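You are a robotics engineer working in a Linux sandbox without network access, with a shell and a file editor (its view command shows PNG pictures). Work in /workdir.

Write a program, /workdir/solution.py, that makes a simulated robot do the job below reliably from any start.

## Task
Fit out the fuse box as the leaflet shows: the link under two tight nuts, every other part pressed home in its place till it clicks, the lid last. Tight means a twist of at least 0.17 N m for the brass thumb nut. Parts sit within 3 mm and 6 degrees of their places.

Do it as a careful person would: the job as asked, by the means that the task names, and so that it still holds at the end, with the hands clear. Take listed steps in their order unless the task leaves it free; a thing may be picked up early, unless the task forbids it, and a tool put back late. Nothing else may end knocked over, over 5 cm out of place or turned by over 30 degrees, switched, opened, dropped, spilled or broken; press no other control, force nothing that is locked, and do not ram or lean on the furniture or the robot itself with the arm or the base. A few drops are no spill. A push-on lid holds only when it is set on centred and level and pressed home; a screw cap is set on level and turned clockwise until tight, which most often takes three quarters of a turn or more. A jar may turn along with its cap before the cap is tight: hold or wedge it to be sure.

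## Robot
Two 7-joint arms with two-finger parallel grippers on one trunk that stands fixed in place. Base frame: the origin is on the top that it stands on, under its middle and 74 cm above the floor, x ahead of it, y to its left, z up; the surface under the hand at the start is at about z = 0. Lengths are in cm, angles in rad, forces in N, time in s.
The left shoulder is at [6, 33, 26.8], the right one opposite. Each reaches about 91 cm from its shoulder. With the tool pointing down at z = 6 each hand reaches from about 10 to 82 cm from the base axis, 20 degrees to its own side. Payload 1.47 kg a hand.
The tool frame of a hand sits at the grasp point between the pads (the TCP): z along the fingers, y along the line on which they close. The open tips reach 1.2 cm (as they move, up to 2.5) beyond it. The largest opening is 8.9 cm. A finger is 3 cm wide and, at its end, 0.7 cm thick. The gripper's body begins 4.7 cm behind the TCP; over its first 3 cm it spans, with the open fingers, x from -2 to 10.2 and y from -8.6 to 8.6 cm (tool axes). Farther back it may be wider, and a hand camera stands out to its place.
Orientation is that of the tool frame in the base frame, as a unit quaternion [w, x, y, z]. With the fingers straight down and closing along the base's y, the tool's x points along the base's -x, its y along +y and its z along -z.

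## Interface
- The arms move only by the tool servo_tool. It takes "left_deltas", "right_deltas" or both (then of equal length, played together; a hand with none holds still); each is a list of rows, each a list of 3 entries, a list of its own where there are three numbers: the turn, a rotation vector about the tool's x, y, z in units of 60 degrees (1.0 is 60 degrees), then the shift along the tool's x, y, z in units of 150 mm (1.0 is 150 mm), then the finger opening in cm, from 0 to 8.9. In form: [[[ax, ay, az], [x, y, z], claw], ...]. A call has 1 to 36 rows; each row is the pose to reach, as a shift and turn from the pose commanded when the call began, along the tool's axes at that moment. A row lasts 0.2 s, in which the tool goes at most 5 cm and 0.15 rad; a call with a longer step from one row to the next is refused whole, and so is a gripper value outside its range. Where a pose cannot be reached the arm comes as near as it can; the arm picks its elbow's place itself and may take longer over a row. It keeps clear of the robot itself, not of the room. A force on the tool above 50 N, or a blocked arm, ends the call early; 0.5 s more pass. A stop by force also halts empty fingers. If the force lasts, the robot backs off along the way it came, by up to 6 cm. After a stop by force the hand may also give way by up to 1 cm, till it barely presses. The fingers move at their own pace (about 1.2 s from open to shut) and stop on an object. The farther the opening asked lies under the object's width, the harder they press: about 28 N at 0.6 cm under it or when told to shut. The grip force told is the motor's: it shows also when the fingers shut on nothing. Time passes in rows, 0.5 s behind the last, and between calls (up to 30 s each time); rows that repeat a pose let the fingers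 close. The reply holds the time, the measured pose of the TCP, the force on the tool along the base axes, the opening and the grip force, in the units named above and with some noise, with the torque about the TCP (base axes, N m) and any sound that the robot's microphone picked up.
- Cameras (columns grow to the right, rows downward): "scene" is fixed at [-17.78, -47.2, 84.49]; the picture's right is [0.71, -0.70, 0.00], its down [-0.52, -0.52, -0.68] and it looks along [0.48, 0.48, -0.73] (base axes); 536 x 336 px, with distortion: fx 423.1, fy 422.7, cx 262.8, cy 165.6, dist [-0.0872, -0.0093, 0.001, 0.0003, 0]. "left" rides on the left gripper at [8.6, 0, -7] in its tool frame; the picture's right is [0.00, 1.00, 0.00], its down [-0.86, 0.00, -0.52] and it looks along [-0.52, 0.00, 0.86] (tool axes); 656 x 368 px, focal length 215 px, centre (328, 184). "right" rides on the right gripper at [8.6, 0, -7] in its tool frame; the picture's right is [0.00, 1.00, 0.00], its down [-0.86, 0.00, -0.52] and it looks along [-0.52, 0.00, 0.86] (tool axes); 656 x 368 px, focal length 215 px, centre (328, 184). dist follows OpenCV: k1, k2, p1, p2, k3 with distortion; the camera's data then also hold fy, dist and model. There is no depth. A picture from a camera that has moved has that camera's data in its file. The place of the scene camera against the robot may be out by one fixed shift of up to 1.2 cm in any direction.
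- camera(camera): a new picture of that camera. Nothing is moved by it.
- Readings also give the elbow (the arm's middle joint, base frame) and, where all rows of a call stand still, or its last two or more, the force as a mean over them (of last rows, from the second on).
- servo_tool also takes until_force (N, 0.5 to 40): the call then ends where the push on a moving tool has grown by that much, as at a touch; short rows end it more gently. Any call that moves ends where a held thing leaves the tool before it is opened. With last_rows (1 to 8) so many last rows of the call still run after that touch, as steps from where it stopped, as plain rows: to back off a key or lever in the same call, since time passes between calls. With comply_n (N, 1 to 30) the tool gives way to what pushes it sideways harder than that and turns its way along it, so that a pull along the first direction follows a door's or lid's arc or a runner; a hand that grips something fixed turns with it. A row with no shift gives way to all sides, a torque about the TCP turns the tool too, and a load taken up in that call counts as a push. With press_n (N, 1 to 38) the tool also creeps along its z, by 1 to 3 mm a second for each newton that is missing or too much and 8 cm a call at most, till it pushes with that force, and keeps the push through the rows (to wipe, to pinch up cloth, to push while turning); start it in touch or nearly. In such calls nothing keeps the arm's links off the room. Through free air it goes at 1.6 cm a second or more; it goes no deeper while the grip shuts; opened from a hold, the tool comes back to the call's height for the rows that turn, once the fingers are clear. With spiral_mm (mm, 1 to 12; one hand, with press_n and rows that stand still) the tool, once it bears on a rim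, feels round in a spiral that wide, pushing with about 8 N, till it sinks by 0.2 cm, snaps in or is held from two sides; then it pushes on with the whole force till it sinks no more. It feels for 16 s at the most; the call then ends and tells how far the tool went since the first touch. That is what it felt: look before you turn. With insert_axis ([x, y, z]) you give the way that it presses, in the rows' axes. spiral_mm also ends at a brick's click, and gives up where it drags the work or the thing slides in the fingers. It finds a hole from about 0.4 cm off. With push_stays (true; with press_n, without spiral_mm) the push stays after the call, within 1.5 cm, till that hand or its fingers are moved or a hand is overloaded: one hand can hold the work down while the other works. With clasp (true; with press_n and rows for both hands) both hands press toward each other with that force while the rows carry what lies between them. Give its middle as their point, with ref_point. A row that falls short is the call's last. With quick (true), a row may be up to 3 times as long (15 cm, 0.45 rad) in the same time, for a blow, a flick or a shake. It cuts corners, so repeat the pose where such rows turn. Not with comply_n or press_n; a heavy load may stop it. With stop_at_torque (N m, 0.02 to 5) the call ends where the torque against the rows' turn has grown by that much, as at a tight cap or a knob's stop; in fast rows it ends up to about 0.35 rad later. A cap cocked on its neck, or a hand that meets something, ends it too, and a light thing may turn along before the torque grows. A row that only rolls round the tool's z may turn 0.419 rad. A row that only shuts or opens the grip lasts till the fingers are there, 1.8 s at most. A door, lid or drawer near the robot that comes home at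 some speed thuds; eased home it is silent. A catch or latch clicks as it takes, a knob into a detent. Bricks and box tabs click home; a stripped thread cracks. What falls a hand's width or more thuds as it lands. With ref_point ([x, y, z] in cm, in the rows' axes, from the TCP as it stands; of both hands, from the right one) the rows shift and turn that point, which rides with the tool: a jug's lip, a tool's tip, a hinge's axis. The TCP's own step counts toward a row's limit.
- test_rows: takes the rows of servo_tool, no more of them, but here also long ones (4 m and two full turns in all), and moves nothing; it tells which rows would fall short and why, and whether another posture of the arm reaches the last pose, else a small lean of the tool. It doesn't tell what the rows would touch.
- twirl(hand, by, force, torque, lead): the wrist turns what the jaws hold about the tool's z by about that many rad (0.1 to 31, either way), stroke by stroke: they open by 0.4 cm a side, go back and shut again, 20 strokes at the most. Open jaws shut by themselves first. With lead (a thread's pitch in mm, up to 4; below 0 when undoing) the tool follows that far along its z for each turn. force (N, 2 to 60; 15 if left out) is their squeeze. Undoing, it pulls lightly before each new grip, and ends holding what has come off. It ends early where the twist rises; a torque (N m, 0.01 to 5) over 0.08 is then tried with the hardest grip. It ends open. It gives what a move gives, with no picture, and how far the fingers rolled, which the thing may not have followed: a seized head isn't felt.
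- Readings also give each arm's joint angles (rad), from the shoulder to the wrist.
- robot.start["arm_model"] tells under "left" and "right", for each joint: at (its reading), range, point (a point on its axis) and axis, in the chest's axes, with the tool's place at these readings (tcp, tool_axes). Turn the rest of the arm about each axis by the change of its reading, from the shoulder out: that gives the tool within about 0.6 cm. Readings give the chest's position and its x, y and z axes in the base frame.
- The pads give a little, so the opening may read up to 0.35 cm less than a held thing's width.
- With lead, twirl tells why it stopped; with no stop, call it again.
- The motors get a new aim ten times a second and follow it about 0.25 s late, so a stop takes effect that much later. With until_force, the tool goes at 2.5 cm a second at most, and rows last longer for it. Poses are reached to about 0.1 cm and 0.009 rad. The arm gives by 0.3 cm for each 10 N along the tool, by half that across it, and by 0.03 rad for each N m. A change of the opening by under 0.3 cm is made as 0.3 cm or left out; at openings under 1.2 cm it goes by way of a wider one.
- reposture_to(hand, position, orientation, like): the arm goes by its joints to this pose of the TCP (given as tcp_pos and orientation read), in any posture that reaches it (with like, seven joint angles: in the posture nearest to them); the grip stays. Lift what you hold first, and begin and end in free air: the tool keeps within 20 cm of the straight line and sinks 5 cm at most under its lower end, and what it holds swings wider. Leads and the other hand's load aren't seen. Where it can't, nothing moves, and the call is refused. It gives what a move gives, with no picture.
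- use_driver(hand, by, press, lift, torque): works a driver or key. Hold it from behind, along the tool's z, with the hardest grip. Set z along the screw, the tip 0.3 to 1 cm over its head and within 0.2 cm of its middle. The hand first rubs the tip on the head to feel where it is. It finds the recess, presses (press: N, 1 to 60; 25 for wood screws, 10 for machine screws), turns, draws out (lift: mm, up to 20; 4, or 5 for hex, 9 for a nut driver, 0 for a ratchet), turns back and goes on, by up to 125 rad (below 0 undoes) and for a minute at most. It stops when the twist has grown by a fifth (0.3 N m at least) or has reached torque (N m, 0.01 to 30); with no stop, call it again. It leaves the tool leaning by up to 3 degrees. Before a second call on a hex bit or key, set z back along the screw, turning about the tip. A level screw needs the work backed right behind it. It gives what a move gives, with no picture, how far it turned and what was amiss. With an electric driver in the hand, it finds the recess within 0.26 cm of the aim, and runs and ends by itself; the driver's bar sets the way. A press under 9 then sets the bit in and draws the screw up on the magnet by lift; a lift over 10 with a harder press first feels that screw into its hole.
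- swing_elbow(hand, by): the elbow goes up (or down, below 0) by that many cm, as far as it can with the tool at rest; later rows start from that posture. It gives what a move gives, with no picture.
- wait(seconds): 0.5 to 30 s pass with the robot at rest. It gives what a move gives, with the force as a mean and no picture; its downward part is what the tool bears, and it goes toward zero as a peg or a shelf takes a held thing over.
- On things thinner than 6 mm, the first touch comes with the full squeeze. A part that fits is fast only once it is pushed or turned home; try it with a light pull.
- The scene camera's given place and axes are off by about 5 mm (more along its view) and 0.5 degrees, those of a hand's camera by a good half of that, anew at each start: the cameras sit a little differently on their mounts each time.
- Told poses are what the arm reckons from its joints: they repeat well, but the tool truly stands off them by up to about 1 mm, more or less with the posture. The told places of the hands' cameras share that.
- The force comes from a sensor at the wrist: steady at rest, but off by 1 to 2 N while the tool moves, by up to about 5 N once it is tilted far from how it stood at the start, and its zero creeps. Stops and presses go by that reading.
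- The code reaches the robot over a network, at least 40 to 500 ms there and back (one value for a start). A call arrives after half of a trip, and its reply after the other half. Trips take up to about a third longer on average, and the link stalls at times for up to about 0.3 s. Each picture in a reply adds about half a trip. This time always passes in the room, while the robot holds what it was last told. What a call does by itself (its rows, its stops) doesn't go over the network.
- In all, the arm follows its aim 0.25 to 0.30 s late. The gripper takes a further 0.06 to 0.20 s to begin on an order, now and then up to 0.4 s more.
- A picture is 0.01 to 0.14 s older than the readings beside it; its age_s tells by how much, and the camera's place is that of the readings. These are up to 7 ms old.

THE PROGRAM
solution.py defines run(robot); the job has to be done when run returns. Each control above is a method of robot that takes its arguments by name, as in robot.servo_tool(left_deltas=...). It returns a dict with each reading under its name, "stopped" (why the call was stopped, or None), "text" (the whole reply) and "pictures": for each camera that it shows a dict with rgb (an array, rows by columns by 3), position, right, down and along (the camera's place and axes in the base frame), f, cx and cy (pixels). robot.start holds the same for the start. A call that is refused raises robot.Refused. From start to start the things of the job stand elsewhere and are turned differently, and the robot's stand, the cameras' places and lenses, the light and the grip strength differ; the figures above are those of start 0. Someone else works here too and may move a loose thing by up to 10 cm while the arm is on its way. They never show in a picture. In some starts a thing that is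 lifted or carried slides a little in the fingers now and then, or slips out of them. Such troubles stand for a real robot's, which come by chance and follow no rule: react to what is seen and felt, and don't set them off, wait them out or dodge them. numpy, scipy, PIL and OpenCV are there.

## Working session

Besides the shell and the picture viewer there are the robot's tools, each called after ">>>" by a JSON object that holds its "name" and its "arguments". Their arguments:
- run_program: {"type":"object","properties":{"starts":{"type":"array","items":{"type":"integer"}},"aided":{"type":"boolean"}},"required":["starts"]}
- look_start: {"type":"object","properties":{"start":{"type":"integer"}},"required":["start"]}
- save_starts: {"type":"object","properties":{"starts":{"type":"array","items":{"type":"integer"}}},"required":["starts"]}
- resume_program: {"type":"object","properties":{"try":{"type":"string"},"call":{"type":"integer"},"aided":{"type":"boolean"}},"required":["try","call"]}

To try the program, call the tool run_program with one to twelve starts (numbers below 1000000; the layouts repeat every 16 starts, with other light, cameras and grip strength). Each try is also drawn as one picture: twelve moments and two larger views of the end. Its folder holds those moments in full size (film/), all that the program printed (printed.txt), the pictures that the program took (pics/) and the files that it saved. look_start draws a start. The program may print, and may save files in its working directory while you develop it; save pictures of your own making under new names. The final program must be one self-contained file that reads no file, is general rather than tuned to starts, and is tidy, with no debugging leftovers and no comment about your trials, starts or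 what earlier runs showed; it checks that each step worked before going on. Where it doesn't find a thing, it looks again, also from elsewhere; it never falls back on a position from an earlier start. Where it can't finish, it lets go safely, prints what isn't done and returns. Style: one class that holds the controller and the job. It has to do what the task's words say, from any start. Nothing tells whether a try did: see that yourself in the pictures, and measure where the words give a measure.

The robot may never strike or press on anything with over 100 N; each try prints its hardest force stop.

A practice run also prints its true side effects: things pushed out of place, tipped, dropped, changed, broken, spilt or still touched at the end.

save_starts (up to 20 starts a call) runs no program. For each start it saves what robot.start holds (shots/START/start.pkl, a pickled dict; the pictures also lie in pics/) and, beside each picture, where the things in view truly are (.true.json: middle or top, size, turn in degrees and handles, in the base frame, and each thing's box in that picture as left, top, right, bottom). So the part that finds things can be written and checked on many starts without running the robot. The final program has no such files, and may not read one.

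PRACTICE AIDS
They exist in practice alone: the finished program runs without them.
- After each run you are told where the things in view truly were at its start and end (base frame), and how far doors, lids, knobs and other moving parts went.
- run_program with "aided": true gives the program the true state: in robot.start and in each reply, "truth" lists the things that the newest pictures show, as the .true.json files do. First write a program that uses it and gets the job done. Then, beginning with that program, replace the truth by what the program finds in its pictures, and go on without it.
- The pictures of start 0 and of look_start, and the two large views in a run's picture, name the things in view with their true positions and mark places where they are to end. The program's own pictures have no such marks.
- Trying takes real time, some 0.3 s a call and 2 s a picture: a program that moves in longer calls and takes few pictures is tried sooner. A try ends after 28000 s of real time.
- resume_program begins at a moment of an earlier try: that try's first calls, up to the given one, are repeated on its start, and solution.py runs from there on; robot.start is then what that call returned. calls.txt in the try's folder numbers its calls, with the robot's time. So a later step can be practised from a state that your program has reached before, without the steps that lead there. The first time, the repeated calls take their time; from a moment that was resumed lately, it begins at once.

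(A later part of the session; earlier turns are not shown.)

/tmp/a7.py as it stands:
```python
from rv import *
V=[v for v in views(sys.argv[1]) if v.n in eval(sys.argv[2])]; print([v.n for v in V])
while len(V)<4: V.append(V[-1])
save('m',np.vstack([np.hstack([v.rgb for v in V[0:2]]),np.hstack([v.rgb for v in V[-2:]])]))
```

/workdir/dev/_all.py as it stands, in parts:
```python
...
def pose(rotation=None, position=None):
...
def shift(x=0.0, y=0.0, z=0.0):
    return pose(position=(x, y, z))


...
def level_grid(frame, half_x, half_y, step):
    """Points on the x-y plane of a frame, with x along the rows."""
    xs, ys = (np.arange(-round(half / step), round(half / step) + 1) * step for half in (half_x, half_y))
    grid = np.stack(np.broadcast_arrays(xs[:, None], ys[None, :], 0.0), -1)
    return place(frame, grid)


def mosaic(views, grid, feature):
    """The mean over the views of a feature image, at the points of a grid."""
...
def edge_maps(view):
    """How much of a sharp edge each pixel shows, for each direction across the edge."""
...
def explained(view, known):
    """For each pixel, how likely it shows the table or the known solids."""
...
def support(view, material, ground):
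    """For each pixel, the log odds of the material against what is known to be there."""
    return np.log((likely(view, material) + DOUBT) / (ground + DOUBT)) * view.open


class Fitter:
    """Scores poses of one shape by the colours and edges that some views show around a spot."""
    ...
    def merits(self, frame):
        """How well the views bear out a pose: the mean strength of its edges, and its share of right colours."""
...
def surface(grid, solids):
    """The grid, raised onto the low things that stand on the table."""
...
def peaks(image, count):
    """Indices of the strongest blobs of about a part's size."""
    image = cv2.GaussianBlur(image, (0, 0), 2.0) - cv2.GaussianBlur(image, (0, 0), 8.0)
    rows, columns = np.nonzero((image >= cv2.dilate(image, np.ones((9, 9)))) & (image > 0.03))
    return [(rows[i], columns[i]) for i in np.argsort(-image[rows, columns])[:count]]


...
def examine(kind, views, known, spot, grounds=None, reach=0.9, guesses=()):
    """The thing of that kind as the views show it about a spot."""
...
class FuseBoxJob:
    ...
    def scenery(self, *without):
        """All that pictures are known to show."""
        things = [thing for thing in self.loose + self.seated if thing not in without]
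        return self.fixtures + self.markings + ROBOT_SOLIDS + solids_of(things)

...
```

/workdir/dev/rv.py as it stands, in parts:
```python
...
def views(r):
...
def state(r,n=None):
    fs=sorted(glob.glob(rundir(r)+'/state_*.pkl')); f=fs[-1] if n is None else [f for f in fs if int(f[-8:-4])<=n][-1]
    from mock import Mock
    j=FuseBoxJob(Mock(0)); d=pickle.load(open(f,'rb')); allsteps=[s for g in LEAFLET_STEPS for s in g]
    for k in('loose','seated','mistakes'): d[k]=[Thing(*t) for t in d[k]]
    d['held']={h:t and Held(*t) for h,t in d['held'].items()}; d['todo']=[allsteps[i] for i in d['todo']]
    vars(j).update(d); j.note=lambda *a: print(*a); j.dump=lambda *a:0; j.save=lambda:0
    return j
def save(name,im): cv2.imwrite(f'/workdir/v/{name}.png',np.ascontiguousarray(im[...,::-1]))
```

>>> {"name": "run_program", "arguments": {"starts": [80,81,82,84,89,91,92,94], "aided": true}}

```text
start 80: the program ran to its end; ended at 2338 s after 1164 calls; force stops 0; side effects: none; picture: runs/038_start80/film.png
truly, at the start (base frame, cm): copper link middle [18.3, 30.5, 0.8], turned -32.0 degrees; brass thumb nut middle [29.8, 21.4, 0.8], turned -161.0 degrees; brass thumb nut middle [26.3, 45.8, 0.8], turned -143.0 degrees; brown relay middle [36.9, -38.3, 1.4], turned -52.0 degrees; white relay middle [49.0, -8.0, 1.4], turned -95.0 degrees; round flasher middle [18.2, -20.5, 1.4], turned -172.0 degrees; black relay middle [53.7, -25.0, 1.4], turned -124.0 degrees; purple relay middle [51.0, 4.8, 1.4], turned -80.0 degrees; red fuse middle [37.5, -31.3, 0.5], turned 98.0 degrees; yellow fuse middle [15.6, -12.3, 0.5], turned -18.0 degrees; green fuse middle [20.5, -5.8, 0.5], turned -5.0 degrees; blue fuse middle [49.7, -15.7, 0.5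], turned 91.0 degrees; orange fuse middle [17.8, 6.5, 0.5], turned -134.0 degrees; green fuse middle [44.9, 1.6, 1.0], turned 0.0 degrees; orange fuse middle [19.8, -42.1, 0.5], turned 125.0 degrees; yellow fuse middle [13.6, -3.4, 0.5], turned -142.0 degrees
truly, at the end (base frame, cm): copper link middle [33.0, -4.4, 5.4], turned 89.0 degrees; brass thumb nut middle [35.4, -4.4, 5.6], turned 15.0 degrees; brass thumb nut middle [30.4, -4.4, 5.6], turned -20.0 degrees; brown relay middle [39.7, 11.0, 4.4], turned 90.0 degrees; white relay middle [39.8, 7.0, 4.4], turned 90.0 degrees; round flasher middle [39.7, 3.0, 4.5], turned -90.0 degrees; black relay middle [39.8, -1.0, 4.4], turned 90.0 degrees; purple relay middle [39.8, -5.0, 4.4], turned -90.0 degrees; blue fuse middle [35.3, 4.6, 4.1], turned -90.0 degrees; orange fuse middle [35.3, 2.2, 4.1], turned 90.0 degrees; green fuse middle [30.5, 11.8, 4.1], turned 90.0 degrees; orange fuse middle [30.5, 9.4, 4.1], turned 90.0 degrees; yellow fuse middle [30.5, 4.6, 4.1], turned -90.0 degrees; red fuse middle [30.5, 2.2, 4.1], turned -90.0 degrees; blue fuse middle [30.5, -0.2, 4.1], turned -90.0 degrees; fuse puller middle [35.3, -0.2, 4.5], turned -90.0 degrees
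All is fitted.

start 81: the program ran to its end; ended at 3009 s after 1333 calls; force stops 0; side effects: none; picture: runs/038_start81/film.png
truly, at the start (base frame, cm): copper link middle [3.9, 19.7, 0.8], turned -163.0 degrees; brass thumb nut middle [19.7, 41.0, 0.8], turned 87.0 degrees; brass thumb nut middle [20.0, 30.6, 0.8], turned -83.0 degrees; brown relay middle [32.5, -5.5, 2.0], turned -90.0 degrees; white relay middle [24.0, 21.8, 1.6], turned 70.0 degrees; round flasher middle [4.8, -17.6, 1.4], turned 14.0 degrees; black relay middle [37.8, 8.8, 1.4], turned -41.0 degrees; purple relay middle [30.3, -36.7, 1.4], turned -45.0 degrees; red fuse middle [2.6, -9.0, 0.5], turned 88.0 degrees; yellow fuse middle [6.4, -23.4, 0.5], turned 78.0 degrees; green fuse middle [28.4, -10.5, 0.5], turned -34.0 degrees; blue fuse middle [48.2, -34.1, 0.5], turned -98.0 degrees; orange fuse middle [13.9, -0.4, 0.5], turned 118.0 degrees; green fuse middle [19.1, -32.5, 0.5], turned 136.0 degrees; orange fuse middle [42.7, -24.5, 0.5], turned -71.0 degrees; yellow fuse middle [11.4, -9.4, 0.5], turned 131.0 degrees
truly, at the end (base frame, cm): copper link middle [23.0, 0.6, 5.4], turned 91.0 degrees; brass thumb nut middle [20.4, 0.6, 5.6], turned 156.0 degrees; brass thumb nut middle [25.4, 0.6, 5.6], turned -54.0 degrees; brown relay middle [29.7, 16.0, 4.4], turned 90.0 degrees; white relay middle [29.8, 12.0, 4.4], turned 90.0 degrees; round flasher middle [29.7, 8.0, 4.5], turned 90.0 degrees; black relay middle [29.8, 4.0, 4.4], turned -90.0 degrees; purple relay middle [29.8, 0.0, 4.4], turned 90.0 degrees; red fuse middle [2.6, -9.0, 0.5], turned 88.0 degrees; yellow fuse middle [6.4, -23.4, 0.5], turned 78.0 degrees; green fuse middle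 [25.3, 12.0, 4.1], turned 90.0 degrees; blue fuse middle [25.3, 9.6, 4.1], turned 90.0 degrees; orange fuse middle [13.9, -0.4, 0.5], turned 118.0 degrees; green fuse middle [19.1, -32.5, 0.5], turned 136.0 degrees; orange fuse middle [25.3, 7.2, 4.1], turned 90.0 degrees; yellow fuse middle [25.3, 14.4, 4.1], turned 90.0 degrees
Not done: puller, green fuse, orange fuse, yellow fuse, red fuse, blue fuse, lid.

start 82: the program ran to its end; ended at 1431 s after 583 calls; force stops 0; side effects: none; picture: runs/038_start82/film.png
truly, at the start (base frame, cm): copper link middle [41.3, 33.7, 0.8], turned -180.0 degrees; brass thumb nut middle [29.8, 28.8, 0.8], turned 61.0 degrees; brass thumb nut middle [24.8, 56.4, 0.8], turned -26.0 degrees; brown relay middle [41.3, 0.9, 2.2], turned 103.0 degrees; white relay middle [40.1, 25.3, 2.2], turned 88.0 degrees; round flasher middle [36.9, -34.4, 1.4], turned -93.0 degrees; black relay middle [50.2, 0.1, 1.4], turned -65.0 degrees; purple relay middle [20.3, -8.9, 1.4], turned -140.0 degrees; yellow fuse middle [50.3, -7.9, 0.5], turned 89.0 degrees; green fuse middle [35.7, -25.5, 0.5], turned -140.0 degrees; orange fuse middle [47.9, -36.4, 0.5], turned -92.0 degrees; green fuse middle [48.6, 14.5, 0.5], turned -23.0 degrees; orange fuse middle [21.2, 4.5, 0.5], turned -56.0 degrees; yellow fuse middle [50.0, -13.4, 0.5], turned 74.0 degrees; red fuse middle [60.3, -26.0, 0.5], turned 143.0 degrees; fuse puller middle [29.3, -17.0, 2.7], turned -88.0 degrees
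truly, at the end (base frame, cm): copper link middle [32.8, 5.7, 5.4], turned -90.0 degrees; brass thumb nut middle [30.4, 5.6, 5.6], turned 54.0 degrees; brass thumb nut middle [35.4, 5.6, 5.6], turned 99.0 degrees; brown relay middle [39.8, 21.0, 4.4], turned -90.0 degrees; white relay middle [39.8, 17.0, 4.4], turned -90.0 degrees; round flasher middle [39.7, 13.0, 4.5], turned 91.0 degrees; black relay middle [39.8, 9.0, 4.4], turned -90.0 degrees; purple relay middle [-3.0, -20.8, 1.4], turned 173.0 degrees; red fuse middle [17.0, -20.7, 0.5], turned 34.0 degrees; yellow fuse middle [50.3, -7.9, 0.5], turned 89.0 degrees; green fuse middle [35.7, -25.5, 0.5], turned -140.0 degrees; blue fuse middle [13.4, 2.6, 0.5], turned -84.0 degrees; orange fuse middle [47.9, -36.4, 0.5], turned -92.0 degrees; green fuse middle [48.6, 14.5, 0.5], turned -23.0 degrees; orange fuse middle [21.2, 4.5, 0.5], turned -56.0 degrees; yellow fuse middle [50.0, -13.4, 0.5], turned 74.0 degrees
Not done: purple relay, red fuse, yellow fuse, green fuse, blue fuse, orange fuse, puller, green fuse, orange fuse, yellow fuse, red fuse, blue fuse, lid.

start 84: the program ran to its end; ended at 3410 s after 1634 calls; force stops 0; side effects: none; picture: runs/038_start84/film.png
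truly, at the start (base frame, cm): copper link middle [14.1, -0.7, 0.8], turned -172.0 degrees; brass thumb nut middle [45.7, -1.8, 0.8], turned -125.0 degrees; brass thumb nut middle [17.8, -17.7, 0.8], turned 28.0 degrees; brown relay middle [7.2, -47.8, 1.4], turned -2.0 degrees; white relay middle [39.0, -61.1, 1.4], turned 53.0 degrees; round flasher middle [58.8, -59.2, 1.4], turned -64.0 degrees; black relay middle [39.1, -41.4, 1.4], turned 167.0 degrees; purple relay middle [48.4, -13.7, 1.4], turned 21.0 degrees; red fuse middle [20.4, -58.2, 0.5], turned -171.0 degrees; yellow fuse middle [33.0, -64.8, 0.5], turned 122.0 degrees; green fuse middle [31.4, -54.0, 0.5], turned -35.0 degrees; blue fuse middle [35.6, -29.0, 1.3], turned -174.0 degrees; orange fuse middle [26.9, -31.2, 0.5], turned 177.0 degrees; green fuse middle [47.2, -24.7, 0.5], turned 114.0 degrees; orange fuse middle [16.1, -37.5, 0.5], turned -142.0 degrees; yellow fuse middle [51.8, -41.7, 0.5], turned -95.0 degrees
truly, at the end (base frame, cm): copper link middle [32.9, -24.4, 5.4], turned -90.0 degrees; brass thumb nut middle [35.4, -24.4, 5.6], turned -139.0 degrees; brass thumb nut middle [30.4, -24.4, 5.6], turned -79.0 degrees; brown relay middle [39.8, -9.0, 4.4], turned 90.0 degrees; white relay middle [39.8, -13.0, 4.4], turned 90.0 degrees; round flasher middle [39.7, -17.0, 4.5], turned 90.0 degrees; black relay middle [39.8, -21.0, 4.4], turned 90.0 degrees; purple relay middle [39.8, -25.0, 4.4], turned 90.0 degrees; red fuse middle [35.3, -8.2, 4.1], turned -90.0 degrees; yellow fuse middle [30.5, -15.4, 4.1], turned 90.0 degrees; green fuse middle [30.5, -8.2, 4.1], turned 90.0 degrees; blue fuse middle [30.5, -20.2, 4.1], turned 90.0 degrees; orange fuse middle [35.3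, -17.8, 4.1], turned 90.0 degrees; green fuse middle [35.3, -13.0, 4.1], turned 90.0 degrees; orange fuse middle [16.1, -37.5, 0.5], turned -142.0 degrees; yellow fuse middle [35.3, -10.6, 4.1], turned -90.0 degrees
Not done: orange fuse, lid.

start 89: the program ran to its end; ended at 3203 s after 1529 calls; force stops 0; side effects: none; picture: runs/038_start89/film.png
truly, at the start (base frame, cm): copper link middle [27.4, 53.5, 0.8], turned 110.0 degrees; brass thumb nut middle [18.6, 29.7, 0.8], turned 28.0 degrees; brass thumb nut middle [16.7, 19.8, 0.8], turned 75.0 degrees; brown relay middle [39.2, -20.6, 1.4], turned 93.0 degrees; white relay middle [53.9, -19.3, 1.4], turned -65.0 degrees; round flasher middle [46.7, 2.5, 1.4], turned 52.0 degrees; black relay middle [48.1, 17.2, 1.4], turned 81.0 degrees; purple relay middle [42.4, -5.8, 1.8], turned -90.0 degrees; red fuse middle [35.4, -4.1, 1.3], turned -100.0 degrees; yellow fuse middle [36.9, -9.5, 0.5], turned 136.0 degrees; green fuse middle [31.4, -8.2, 0.5], turned 95.0 degrees; blue fuse middle [56.7, -27.0, 0.5], turned 50.0 degrees; orange fuse middle [8.2, -12.0, 0.5], turned 96.0 degrees; green fuse middle [17.9, 0.6, 0.5], turned 70.0 degrees; orange fuse middle [24.9, -33.6, 0.5], turned 118.0 degrees; yellow fuse middle [40.2, -36.4, 0.5], turned 84.0 degrees
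truly, at the end (base frame, cm): copper link middle [33.0, 0.7, 5.4], turned -90.0 degrees; brass thumb nut middle [30.4, 0.6, 5.6], turned 23.0 degrees; brass thumb nut middle [35.4, 0.6, 5.6], turned -103.0 degrees; brown relay middle [39.7, 16.0, 4.4], turned 90.0 degrees; white relay middle [39.8, 12.0, 4.4], turned 90.0 degrees; round flasher middle [39.7, 8.0, 4.5], turned -90.0 degrees; black relay middle [39.7, 4.0, 4.4], turned -90.0 degrees; purple relay middle [39.8, 0.0, 4.4], turned 90.0 degrees; red fuse middle [30.5, 7.2, 4.1], turned 90.0 degrees; yellow fuse middle [30.5, 9.6, 4.1], turned 90.0 degrees; green fuse middle [30.5, 16.8, 4.1], turned -90.0 degrees; blue fuse middle [35.3, 9.6, 4.1], turned -90.0 degrees; orange fuse middle [30.5, 14.4, 4.1], turned -90.0 degrees; green fuse middle [35.3, 12.0, 4.1], turned -90.0 degrees; orange fuse middle [35.3, 7.2, 4.1], turned 90.0 degrees; blue fuse middle [30.5, 4.8, 4.1], turned -90.0 degrees
All is fitted.

start 91: the program ran to its end; ended at 2370 s after 1217 calls; force stops 0; side effects: none; picture: runs/038_start91/film.png
truly, at the start (base frame, cm): copper link middle [26.1, 16.0, 0.8], turned 62.0 degrees; brass thumb nut middle [8.9, 23.9, 0.8], turned 76.0 degrees; brass thumb nut middle [19.4, 37.3, 0.8], turned -61.0 degrees; brown relay middle [48.0, -16.3, 1.4], turned -158.0 degrees; white relay middle [25.9, -17.7, 1.4], turned -99.0 degrees; round flasher middle [43.3, -50.2, 1.4], turned 71.0 degrees; black relay middle [17.7, -28.5, 1.4], turned 59.0 degrees; purple relay middle [19.5, -10.4, 1.4], turned -52.0 degrees; red fuse middle [16.7, -21.5, 0.5], turned -53.0 degrees; yellow fuse middle [13.1, -8.4, 0.5], turned 150.0 degrees; green fuse middle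 [16.3, 5.1, 0.5], turned 112.0 degrees; blue fuse middle [51.5, -34.6, 0.5], turned -6.0 degrees; orange fuse middle [10.3, -20.8, 0.5], turned 116.0 degrees; green fuse middle [33.1, -16.7, 0.5], turned -90.0 degrees; orange fuse middle [38.5, -18.5, 0.5], turned -61.0 degrees; yellow fuse middle [44.9, -0.4, 1.0], turned 0.0 degrees
truly, at the end (base frame, cm): copper link middle [32.8, -9.4, 5.4], turned 90.0 degrees; brass thumb nut middle [35.4, -9.4, 5.6], turned 87.0 degrees; brass thumb nut middle [30.4, -9.4, 5.6], turned -2.0 degrees; brown relay middle [39.8, 6.0, 4.4], turned -90.0 degrees; white relay middle [39.8, 2.0, 4.4], turned 90.0 degrees; round flasher middle [39.7, -2.0, 4.5], turned -89.0 degrees; black relay middle [39.8, -6.0, 4.4], turned 90.0 degrees; purple relay middle [39.8, -10.0, 4.4], turned -90.0 degrees; green fuse middle [30.5, 6.8, 4.1], turned -90.0 degrees; blue fuse middle [35.3, -0.4, 4.1], turned -90.0 degrees; orange fuse middle [30.5, 4.4, 4.1], turned 90.0 degrees; green fuse middle [35.3, 2.0, 4.1], turned -90.0 degrees; orange fuse middle [35.3, -2.8, 4.1], turned -90.0 degrees; yellow fuse middle [30.5, -0.4, 4.1], turned 90.0 degrees; red fuse middle [30.5, -2.8, 4.1], turned 90.0 degrees; blue fuse middle [30.5, -5.2, 4.1], turned -90.0 degrees
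All is fitted.

start 92: the program ran to its end; ended at 2412 s after 1139 calls; force stops 0; side effects: none; picture: runs/038_start92/film.png
truly, at the start (base frame, cm): copper link middle [16.8, 11.4, 0.8], turned -2.0 degrees; brass thumb nut middle [33.1, 38.7, 0.8], turned 14.0 degrees; brown relay middle [59.0, -25.0, 1.4], turned -138.0 degrees; white relay middle [52.8, -17.3, 1.4], turned 138.0 degrees; round flasher middle [36.5, -4.2, 1.4], turned 40.0 degrees; black relay middle [47.7, 0.8, 1.4], turned 88.0 degrees; purple relay middle [35.5, -28.4, 1.4], turned 91.0 degrees; red fuse middle [15.1, -14.4, 0.5], turned -147.0 degrees; yellow fuse middle [15.3, -6.1, 0.5], turned -140.0 degrees; green fuse middle [31.5, -1.9, 0.5], turned 42.0 degrees; blue fuse middle [48.5, -31.2, 0.5], turned -70.0 degrees; orange fuse middle [12.3, 1.7, 0.5], turned 132.0 degrees; green fuse middle [38.0, -20.4, 0.5], turned -60.0 degrees; orange fuse middle [20.0, -29.9, 0.5], turned 64.0 degrees; yellow fuse middle [15.0, 19.0, 0.5], turned 80.0 degrees; red fuse middle [20.8, -19.1, 0.5], turned -102.0 degrees
truly, at the end (base frame, cm): copper link middle [32.9, 5.7, 5.4], turned 90.0 degrees; brass thumb nut middle [35.4, 5.6, 5.6], turned 53.0 degrees; brass thumb nut middle [30.4, 5.6, 5.6], turned 173.0 degrees; brown relay middle [39.7, 21.0, 4.4], turned 90.0 degrees; white relay middle [39.8, 17.0, 4.4], turned 90.0 degrees; round flasher middle [39.7, 13.0, 4.5], turned -90.0 degrees; black relay middle [39.8, 9.0, 4.4], turned -90.0 degrees; purple relay middle [39.7, 5.0, 4.4], turned 90.0 degrees; blue fuse middle [35.3, 14.6, 4.1], turned -90.0 degrees; orange fuse middle [30.5, 19.4, 4.1], turned 90.0 degrees; green fuse middle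 [30.5, 21.8, 4.1], turned -90.0 degrees; orange fuse middle [35.3, 12.2, 4.1], turned -90.0 degrees; yellow fuse middle [30.5, 14.6, 4.1], turned -90.0 degrees; red fuse middle [30.5, 12.2, 4.1], turned 90.0 degrees; blue fuse middle [30.5, 9.8, 4.1], turned -90.0 degrees; fuse puller middle [35.3, 9.8, 4.5], turned 90.0 degrees
All is fitted.

start 94: the program ran to its end; ended at 2544 s after 1128 calls; force stops 0; side effects: none; picture: runs/038_start94/film.png
truly, at the start (base frame, cm): copper link middle [21.2, 51.5, 0.8], turned -149.0 degrees; brass thumb nut middle [48.2, 20.6, 0.8], turned 4.0 degrees; brass thumb nut middle [19.9, 16.8, 0.8], turned -56.0 degrees; brown relay middle [46.6, 7.4, 1.4], turned 73.0 degrees; white relay middle [14.7, -22.9, 1.4], turned -18.0 degrees; round flasher middle [40.1, -7.8, 1.4], turned -21.0 degrees; black relay middle [54.4, -15.4, 1.4], turned 155.0 degrees; purple relay middle [15.4, -13.6, 1.4], turned -11.0 degrees; red fuse middle [20.0, -6.3, 0.5], turned -159.0 degrees; yellow fuse middle [25.4, -1.6, 0.5], turned 93.0 degrees; green fuse middle [50.9, -6.1, 0.5], turned -136.0 degrees; blue fuse middle [26.1, 9.5, 1.3], turned -177.0 degrees; orange fuse middle [31.1, -29.2, 0.5], turned -133.0 degrees; green fuse middle [29.5, -2.9, 0.5], turned -32.0 degrees; orange fuse middle [20.8, -28.4, 0.5], turned -43.0 degrees; yellow fuse middle [15.4, 9.1, 0.5], turned 144.0 degrees
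truly, at the end (base frame, cm): copper link middle [32.9, 5.5, 5.4], turned 90.0 degrees; brass thumb nut middle [35.4, 5.6, 5.6], turned 131.0 degrees; brass thumb nut middle [30.4, 5.6, 5.6], turned 4.0 degrees; brown relay middle [39.8, 21.0, 4.4], turned -90.0 degrees; white relay middle [39.8, 17.0, 4.4], turned 90.0 degrees; round flasher middle [39.7, 13.0, 4.5], turned 91.0 degrees; black relay middle [39.7, 9.0, 4.4], turned 90.0 degrees; purple relay middle [39.8, 5.0, 4.4], turned -90.0 degrees; red fuse middle [30.5, 12.2, 4.1], turned -90.0 degrees; yellow fuse middle [30.5, 14.6, 4.1], turned 90.0 degrees; green fuse middle [35.3, 17.0, 4.1], turned -90.0 degrees; blue fuse middle [30.5, 9.8, 4.1], turned 90.0 degrees; orange fuse middle [35.3, 12.2, 4.1], turned 90.0 degrees; green fuse middle [30.5, 21.8, 4.1], turned 90.0 degrees; orange fuse middle [30.5, 19.4, 4.1], turned 90.0 degrees; red fuse middle [35.3, 21.8, 4.1], turned -90.0 degrees
All is fitted.
```

```bash
cd /workdir; W=110 N=26 ./sb 038
```

```text
== runs/038_start80 [1155 t2324
[397] there is no clear way for the left arm
[568] there is no clear way for the right arm
[575] there is no clear way for the right arm
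== runs/038_start81 [1325 t2998
[872] the puller isn't between the pads of the left hand
[901] no puller is to be seen
[928] no puller is to be seen
[946] no puller is to be seen
[969] no puller is to be seen
[996] no puller is to be seen
[1016] no puller is to be seen
[1041] no puller is to be seen
[1069] no puller is to be seen
[1088] no puller is to be seen
[1108] no puller is to be seen
[1132] no puller is to be seen
[1161] the puller isn't where it was seen
[1187] no puller is to be seen
[1211] no puller is to be seen
[1237] no puller is to be seen
[1257] no puller is to be seen
[1282] no puller is to be seen
[1306] no puller is to be seen
[1325] no puller is to be seen
== runs/038_start82 [583 t1431
[347] drag white relay [40. 25.26 2.14] left [1.25 2.17 0. ] [ 0. 0. -1.]
[511] the purple relay has left the right hand
[541] no purple relay is to be seen
[578] there is no free spot for the purple relay
[578] there is no free spot for the purple relay
[578] there is no free spot for the purple relay
[578] there is no free spot for the purple relay
[578] there is no free spot for the purple relay
[578] there is no free spot for the purple relay
[578] there is no free spot for the purple relay
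[578] there is no free spot for the purple relay
[578] there is no free spot for the purple relay
[578] there is no free spot for the purple relay
[578] there is no free spot for the purple relay
[578] there is no free spot for the purple relay
[578] there is no free spot for the purple relay
[578] there is no free spot for the purple relay
[578] there is no free spot for the purple relay
[578] there is no free spot for the purple relay
[578] there is no free spot for the purple relay
[578] there is no free spot for the purple relay
[578] there is no free spot for the purple relay
[578] there is no free spot for the purple relay
[578] there is no free spot for the purple relay
[582] there is no clear way for the right arm
[583] there is no clear way for the right arm
== runs/038_start84 [1634 t3410
[839] the orange fuse lies where it can't be got at
[866] the orange fuse lies where it can't be got at
[894] the orange fuse lies where it can't be got at
[925] the orange fuse lies where it can't be got at
[952] the orange fuse lies where it can't be got at
[982] the orange fuse lies where it can't be got at
[1014] the orange fuse lies where it can't be got at
[1041] the orange fuse lies where it can't be got at
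[1067] the orange fuse lies where it can't be got at
[1100] the orange fuse lies where it can't be got at
[1266] drag blue fuse [ 35.54 -28.87 1.05] right [ 1.5 -2.6 0. ] [ 0.21 0.37 -0.91]
[1287] drag blue fuse [ 35.84 -30.14 0.79] right [ 0.65 -2.41 0. ] [ 0. 0. -1.]
[1369] the orange fuse lies where it can't be got at
[1399] the orange fuse lies where it can't be got at
[1425] the orange fuse lies where it can't be got at
[1457] the orange fuse lies where it can't be got at
[1485] the orange fuse lies where it can't be got at
[1513] the orange fuse lies where it can't be got at
[1546] the orange fuse lies where it can't be got at
[1574] the orange fuse lies where it can't be got at
[1601] the orange fuse lies where it can't be got at
[1634] the orange fuse lies where it can't be got at
== runs/038_start89 [1523 t3189
[634] the green fuse isn't between the pads of the right hand
[1002] drag red fuse [35.38 -4.06 1.15] right [-0.65 -2.41 0. ] [ 0. 0. -1.]
[1031] the right hand can't grip the red fuse
[1031] drag red fuse [35.38 -5.11 0.98] right [ 0.65 -2.41 0. ] [ 0. 0. -1.]
[1058] the right hand can't grip the red fuse
[1058] drag red fuse [35.38 -5.17 0.96] right [ 1.25 -2.17 0. ] [ 0. 0. -1.]
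[1080] drag red fuse [35.42 -5.31 0.87] right [ 1.25 -2.17 0. ] [ 0. 0. -1.]
[1102] drag red fuse [35.5 -5.44 0.84] right [-0. -2. 0.] [ 0. 0. -1.]
[1123] the right hand can't grip the red fuse
[1123] drag red fuse [35.54 -5.51 0.85] right [-0. -2. 0.] [ 0. 0. -1.]
[1147] the red fuse isn't between the pads of the right hand
[1168] drag red fuse [35.51 -5.17 0.84] right [ 0.65 -2.41 0. ] [ 0. 0. -1.]
[1190] drag red fuse [35.54 -5.21 0.84] right [ 0.65 -2.41 0. ] [ 0. 0. -1.]
[1218] the right hand can't grip the red fuse
[1218] drag red fuse [35.51 -5.23 0.9 ] right [ 1.25 -2.17 0. ] [ 0. 0. -1.]
[1238] drag red fuse [35.53 -5.28 0.91] right [ 1.25 -2.17 0. ] [ 0. 0. -1.]
[1259] drag red fuse [35.54 -5.3 0.87] right [ 1.25 -2.17 0. ] [ 0. 0. -1.]
[1281] drag red fuse [35.55 -5.34 0.87] right [ 1.25 -2.17 0. ] [ 0. 0. -1.]
[1303] drag red fuse [35.56 -5.37 0.84] right [ 1.25 -2.17 0. ] [ 0. 0. -1.]
[1324] drag red fuse [35.59 -5.38 0.83] right [ 1.25 -2.17 0. ] [ 0. 0. -1.]
[1345] drag red fuse [35.61 -5.52 0.83] right [-0. -2. 0.] [ 0. 0. -1.]
== runs/038_start91 [1209 t2356
[65] the link isn't where it was seen
[760] the right hand has met something
[1050] drag red fuse [ 38.32 -14.52 1.18] right [-1.25 -2.17 0. ] [ 0. 0. -1.]
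== runs/038_start92 [1128 t2399
[349] the right hand can't grip the flasher
[542] there is no clear way for the left arm
[737] the orange fuse has left the left hand
[840] drag green fuse [ 38.03 -20.31 0.43] right [-0. -7. 0.] [ 0. 0. -1.]
== runs/038_start94 [1122 t2529
[363] drag flasher [40.13 -7.81 1.42] right [-1.06 -1.06 0. ] [ 0. 0. -1.]
[1011] drag blue fuse [26.06 9.56 1.31] left [-2.5 0. 0. ] [ 0.42 0. -0.91]
[1037] the left hand falls short of its place
[1046] the left hand can't grip the blue fuse
[1046] drag blue fuse [25.21 9.5 0.99] left [-3.38 0.91 0. ] [ 0. 0. -1.]
```

```bash
cd /workdir && W=170 ./lg 038 81 850 905; ./cl 038 81 862 880; ./py /tmp/a7.py 038_start81 "range(860,880)"
```

```text
[855 t1961] aside puller [34.82 28.01 4.07] [ 0. 0. -1.] [ 0.8 23.02]
[866 t1982] review puller puller 0.10 0.11 [34.23 28.33 3.18] [ 0.13 0.07 -0.99]
[868 t1987] review puller puller 0.11 0.06 [33.44 27.65 3.28] [ 0.03 0.04 -1. ]
[868 t1987] grasp puller left set 0.19 2.00 [33.57 27.76 6.49] [-0.04 -0.03 -1. ]
[872 t1996] SETBACK the puller isn't between the pads of the left hand
[879 t2013] spotted [] missing 1
[901 t2062] spotted [] missing 1
[901 t2062] SETBACK no puller is to be seen
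862 servo l 2 [34.05 26.97  8.64] [-0.    0.11 -0.99] q  op 2.0 F [ 0.6  0.4 -0.5]   
864 servo l 1 [34.02 26.65 11.61] [ 0.    0.11 -0.99] q  op 2.0 F [ 0.3  0.7 -0.5]   
865 repos l 0 [34.05 27.98 12.25] [-0.  0. -1.] q  op 2.0 F [ 0.5  0.1 -0.5]   
867 repos l 0 [34.89 29.65 13.3 ] [-0.06 -0.13 -0.99] q  op 2.0 F [ 0.5  0.1 -0.7]   
869 servo l 1 [33.87 28.03 13.44] [-0.04 -0.03 -1.  ] q  op 2.0 F [ 0.8  0.3 -0.5]   
870 servo l 2 until_force=12 [33.74 27.93  9.76] [-0.04 -0.03 -1.  ] q  op 2.0 F [ 0.9  0.3 -0.1]   
871 servo l 7 until_force=7 [33.59 27.81  6.52] [-0.04 -0.03 -1.  ] q  op 2.0 F [ 0.7  0.5 -0.5]   
872 servo l 2 [33.58 27.81  6.53] [-0.04 -0.03 -1.  ] q  op 0.0 F [ 0.6  0.5 -0.8]   
873 repos l 0 [33.01 20.62 17.04] [-0.28  0.   -0.96] q  op 0.0 F [ 0.5  0.7 -0.6]   
875 servo l 2 [33.87 20.64 19.89] [-0.28  0.   -0.96] q  op 0.0 F [ 0.7  0.5 -0.5]   
876 repos l 0 [28.02 34.65 16.99] [-0.28 -0.   -0.96] q  op 0.0 F [ 0.7  0.6 -0.7]   
878 repos l 0 [38.9  34.7  16.99] [ 0.28  0.   -0.96] q  op 0.0 F [ 0.8  0.5 -1. ]   
880 servo l 4 [35.56 34.7  28.54] [ 0.28  0.   -0.96] q  op 0.0 F [ 0.9  0.8 -0.8]   
[863, 866, 868, 874, 877, 879]
```

View /workdir/v/m.png

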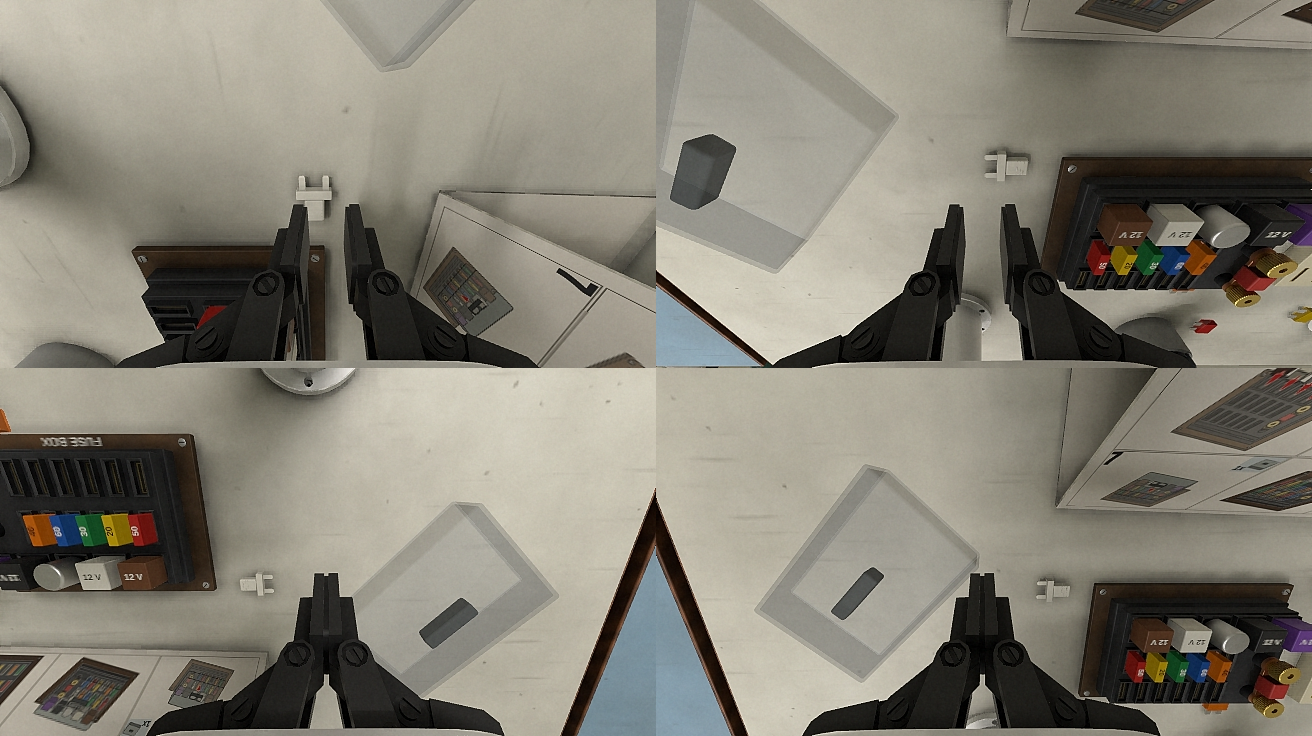

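```bash
cd /workdir && W=170 ./lg 038 81 835 856; grep -h "review puller" runs/03[128]*/log.txt | sed 's/  */ /g' | cut -c1-100 | head -40; cat > /tmp/b1.py <<'EOF'
from rv import *
np.set_printoptions(precision=2,suppress=True,linewidth=200)
j=state('038_start81',850); j.loose=[t for t in j.loose if t.kind!='puller']
V={v.n:v for v in views('038_start81')}
vs=[V[n] for n in (874,877,879)]
print([t for t in vs[0].truth if 'pull' in t['name']])
known=j.scenery()
T=examine('puller',vs,known,np.array([34.,25,0.9]),reach=1.5); print(T.merit,T.middle,T.pose[2,:3],Fitter(T.shape,vs,known,T.middle).merits(T.pose))
grid=level_grid(shift(33,27),26,26,0.4); g=surface(grid,known)+0.9*Z
grounds=[explained(v,known) for v in vs]
cl={id(v):np.maximum(support(v,'white',gr),0) for v,gr in zip(vs,grounds)}
m=mosaic(vs,g,lambda v:cl[id(v)]); print([g[i].round(1) for i in peaks(m,6)])
e={id(v):np.max(edge_maps(v),axis=0) for v in vs}
m2=mosaic(vs,g,lambda v:e[id(v)])
rgb=np.dstack([mosaic(vs,g,lambda v:v.tone[...,c]) for c in range(3)])
im=np.hstack([np.clip(rgb*200,0,255),np.dstack([np.clip(m*200,0,255)]*3),np.dstack([np.clip(m2*600,0,255)]*3)]).astype(np.uint8)
save('m',cv2.resize(im,None,fx=3,fy=3,interpolation=cv2.INTER_NEAREST))
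EOF
./py /tmp/b1.py
```

```text
[843 t1934] review puller puller 0.15 0.15 [ 18.31 -25.94 2.5 ] [-0.01 0. -1. ]
[846 t1941] review puller puller 0.13 0.08 [ 18.32 -25.94 2.57] [ 0.02 0.01 -1. ]
[846 t1941] grasp puller right move 17.06 2.10 [ 19.45 -25.97 4.83] [-0.41 0.01 -0.91]
[855 t1961] aside puller [34.82 28.01 4.07] [ 0. 0. -1.] [ 0.8 23.02]
[729 t1719] review puller puller 0.10 0.12 [ 23.32 -30.97 2.47] [ 0. -0.02 -1. ]
[786 t1872] review puller puller 0.12 0.14 [ 23.37 -30.96 2.55] [-0.01 -0.03 -1. ]
[846 t2024] review puller puller 0.12 0.13 [ 23.43 -30.97 2.53] [-0.04 -0.02 -1. ]
[900 t2164] review puller puller 0.17 0.32 [ 23.32 -30.93 2.49] [ 0.01 -0.01 -1. ]
[920 t2200] review puller puller 0.14 0.24 [32.93 22.97 2.04] [ 0. -0. -1.]
[677 t1728] review puller puller 0.16 0.28 [ 29.26 -25.4 2.53] [ 0.02 0. -1. ]
[690 t1596] review puller puller 0.16 0.24 [ 28.43 -20.86 2.58] [ 0.02 0. -1. ]
[749 t1812] review puller puller 0.16 0.26 [ 28.41 -20.97 2.45] [ 0.01 0.02 -1. ]
[776 t1762] review puller puller 0.15 0.16 [ 18.39 -25.95 2.59] [ 0. -0.02 -1. ]
[795 t1799] review puller puller 0.19 0.19 [ 43.94 -23.19 0.45] [ 0. 1. -0.]
[798 t1803] review puller puller 0.20 0.24 [ 43.95 -23.2 0.45] [ 0. 1. -0.]
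[692 t1703] review puller puller 0.14 0.22 [ 28.36 -50.97 2.55] [ 0.02 -0.01 -1. ]
[732 t1579] review puller puller 0.19 0.17 [ 28.31 -25.96 2.55] [-0.02 -0.03 -1. ]
[702 t1640] review puller puller 0.20 0.16 [ 28.34 -20.96 2.57] [-0. -0.03 -1. ]
[775 t1648] review puller puller 0.22 0.22 [ 28.35 -35.95 2.59] [-0.01 -0. -1. ]
[777 t1656] review puller puller 0.23 0.24 [ 28.35 -35.95 2.59] [-0.01 -0. -1. ]
[742 t1799] review puller puller 0.23 0.20 [ 28.39 -21.03 2.55] [ 0. -0.04 -1. ]
[693 t1626] review puller puller 0.18 0.30 [ 28.43 -21. 2.63] [-0.01 -0.01 -1. ]
[823 t1751] review puller puller 0.17 0.17 [ 28.44 -31.02 2.53] [-0.02 -0.03 -1. ]
[843 t1934] review puller puller 0.15 0.15 [ 18.31 -25.94 2.5 ] [-0.01 0. -1. ]
[846 t1941] review puller puller 0.13 0.08 [ 18.32 -25.94 2.57] [ 0.02 0.01 -1. ]
[866 t1982] review puller puller 0.10 0.11 [34.23 28.33 3.18] [ 0.13 0.07 -0.99]
[868 t1987] review puller puller 0.11 0.06 [33.44 27.65 3.28] [ 0.03 0.04 -1. ]
[1161 t2632] review puller puller 0.08 0.04 [34.39 48.97 6.12] [ 0.16 0.38 -0.91]
[752 t1564] review puller puller 0.13 0.24 [ 28.38 -50.86 2.55] [-0.02 -0. -1. ]
[807 t1817] review puller puller 0.16 0.15 [ 28.41 -25.95 2.63] [-0. 0.03 -1. ]
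[830 t1705] review puller puller 0.23 0.19 [ 28.34 -36.03 2.57] [ 0.01 -0.02 -1. ]
[814 t1822] review puller puller 0.18 0.34 [ 28.4 -20.97 2.59] [-0.04 -0.01 -1. ]
[749 t1787] review puller puller 0.21 0.18 [ 28.42 -21. 2.54] [-0.01 -0.03 -1. ]
[]
0.20734779140596207 [33.1  25.88  0.45] [ 0.  1. -0.] (np.float64(0.24349696307583416), np.float64(0.8515415912657035))
[array([37. , 36.6,  5.8]), array([12.2, 53. ,  0.9]), array([30.6, 47.8,  5.8]), array([12.6, 44.6,  0.9]), array([11.4, 49. ,  0.9]), array([48.6, 50.6,  0.9])]
```

View /workdir/v/m.png

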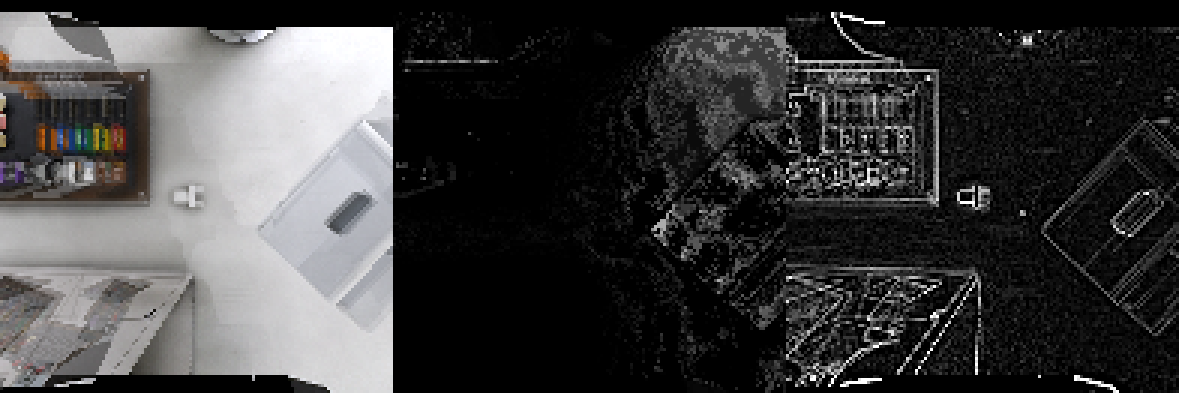

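```bash
cd /workdir && W=170 ./lg 038 82 495 583 | head -20; ./cl 038 82 503 513; ./cl 038 82 566 583 q; ./py /tmp/a7.py 038_start82 "range(560,580)"
```

```text
[504 t1214] review purple relay purple relay 0.25 0.24 [20.27 -8.91 1.38] [-0. 1. 0.]
[504 t1214] grasp purple relay right pass 1.51 3.95 [19.55 -9.52 2.6 ] [-0. 0. -1.]
[511 t1226] STOPPED reposture_to stopped (right hand): the held thing left the tool
[511 t1228] SETBACK the purple relay has left the right hand
[518 t1244] spotted [] missing 1
[541 t1289] spotted [] missing 1
[541 t1289] SETBACK no purple relay is to be seen
[567 t1335] spotted [('purple relay', [0.3, -21.3, 1.4], np.float64(0.15))] missing 0
[573 t1360] review purple relay purple relay 0.25 0.30 [ 1.52 -21.52 1.38] [-0. 1. -0.]
[573 t1360] grasp purple relay right move 11.28 3.95 [ -0.21 -21.35 3.01] [ 0.58 -0.06 -0.81]
[578 t1371] SETBACK there is no free spot for the purple relay
[582 t1415] SETBACK there is no clear way for the right arm
[583 t1431] SETBACK there is no clear way for the right arm
503 repos r 0 [19.49 -9.48  9.64] [ 0. -0. -1.] q  op 3.91 F [ 0.5 -0.4  0. ]   
505 servo r 1 [19.64 -9.53  9.66] [ 0. -0. -1.] q  op 3.91 F [ 0.4 -0.4  0.1]   
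506 servo r 2 until_force=12 [19.55 -9.49  5.79] [ 0. -0. -1.] q  op 3.89 F [ 0.2 -0.6  0. ]   
507 servo r 7 until_force=7 [19.55 -9.5   2.66] [ 0. -0. -1.] q  op 3.89 F [ 0.3 -0.4  0.1]   
508 servo r 2 [19.54 -9.51  2.65] [ 0. -0. -1.] q  op 2.81 F [ 0.4 -0.3  0.4]   
509 servo r 5 [19.47 -9.53  9.62] [ 0. -0. -1.] q  op 2.81 F [ 0.7 -0.4  0. ]   
510 servo r 2 [19.47 -9.49 12.63] [ 0. -0. -1.] q  op 2.81 F [ 0.2 -0.7 -0.2]   
511 repos r 0 [ 19.31 -10.06  12.24] [ 0.02  0.04 -1.  ] q  op 1.47 F [ 0.6 -0.5  0.4] thud stopped (right hand): the held 
512 repos r 0 [ 19.32 -17.42  17.  ] [-0.   -0.28 -0.96] q  op 1.47 F [-0.2 -0.5 -1. ]   
566 repos r 0 [ 28.9  -19.42  16.98] [ 0.   -0.28 -0.96] q [ 0.65 -0.5   0.06  2.67 -0.21  1.17  2.37] op 1.47 F [-0.1 -0.8 -1.2]   
568 servo r 2 [ 28.95 -19.5   16.99] [ 0.   -0.28 -0.96] q [ 0.65 -0.5   0.05  2.67 -0.21  1.17  2.37] op 3.91 F [ 0.2 -0.6 -1.2]   
569 repos r 0 [  0.95 -16.17  13.38] [-0.02 -0.15 -0.99] q [ 1.77 -0.92  0.03  3.    0.08  1.21  0.3 ] op 3.89 F [ 0.3 -0.7 -0.9]   
571 repos r 0 [ -8.81 -20.21  14.33] [ 0.58 -0.07 -0.81] q [ 2.63 -0.3   0.04  2.63 -0.2   1.42 -0.26] op 3.89 F [ 0.3 -0.6 -1. ]   
572 servo r 3 [ -4.73 -20.72   8.64] [ 0.59 -0.07 -0.81] q [ 2.58 -0.29  0.03  2.81 -0.25  1.22 -0.25] op 3.89 F [ 0.6 -0.6 -0.7]   
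574 servo r 1 [ -4.36 -20.95   8.67] [ 0.59 -0.06 -0.81] q [ 2.58 -0.31  0.04  2.83 -0.25  1.22 -0.27] op 3.89 F [ 0.  -0.8 -0.9]   
575 servo r 2 until_force=12 [ -2.12 -21.21   5.6 ] [ 0.59 -0.06 -0.81] q [ 2.54 -0.27  0.03  2.92 -0.3   1.09 -0.25] op 3.91 F [ 0.6 -0.9 -0.7]   
576 servo r 7 until_force=7 [ -0.24 -21.42   3.04] [ 0.59 -0.06 -0.81] q [ 2.5  -0.21  0.02  2.98 -0.36  0.96 -0.22] op 3.89 F [ 0.5 -0.7 -0.9]   
577 servo r 2 [ -0.24 -21.42   3.05] [ 0.59 -0.06 -0.81] q [ 2.5  -0.21  0.02  2.99 -0.36  0.96 -0.22] op 2.81 F [ 0.4 -0.8 -0.6]   
578 servo r 5 [ -4.72 -20.67   8.65] [ 0.58 -0.08 -0.81] q [ 2.58 -0.29  0.02  2.81 -0.25  1.22 -0.26] op 2.81 F [ 0.3 -0.9 -1.3]   
579 servo r 18 until_force=4 [ -4.7  -20.7    3.06] [ 0.58 -0.08 -0.81] q [ 2.54 -0.07  0.04  2.84 -0.29  0.98 -0.19] op 2.81 F [ 0.1 -0.7  0.3]  stopped in row 14 (right hand) 
580 servo r 2 [ -4.7  -20.7    3.05] [ 0.58 -0.08 -0.81] q [ 2.54 -0.07  0.04  2.84 -0.29  0.98 -0.19] op 4.0 F [ 0.3 -0.7 -0.5]   
581 servo r 4 [ -8.23 -20.19   7.89] [ 0.58 -0.07 -0.81] q [ 2.56 -0.15  0.09  2.71 -0.22  1.18 -0.23] op 4.0 F [ 0.1 -1.  -0.8]   
582 servo l 1 [24.02 66.05 30.04] [ 0. -0. -1.] q [-1.1  -0.35  0.02  2.18  0.01  1.31 -0.38] op 4.0 F [-0.6  0.6 -0.3]   
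583 servo l 1 [23.97 65.9  29.92] [-0.    0.01 -1.  ] q [-1.1  -0.36  0.03  2.19  0.01  1.3  -0.37] op 4.0 F [-0.9  0.9  0.1]   
[561, 564, 567, 570, 573]
```

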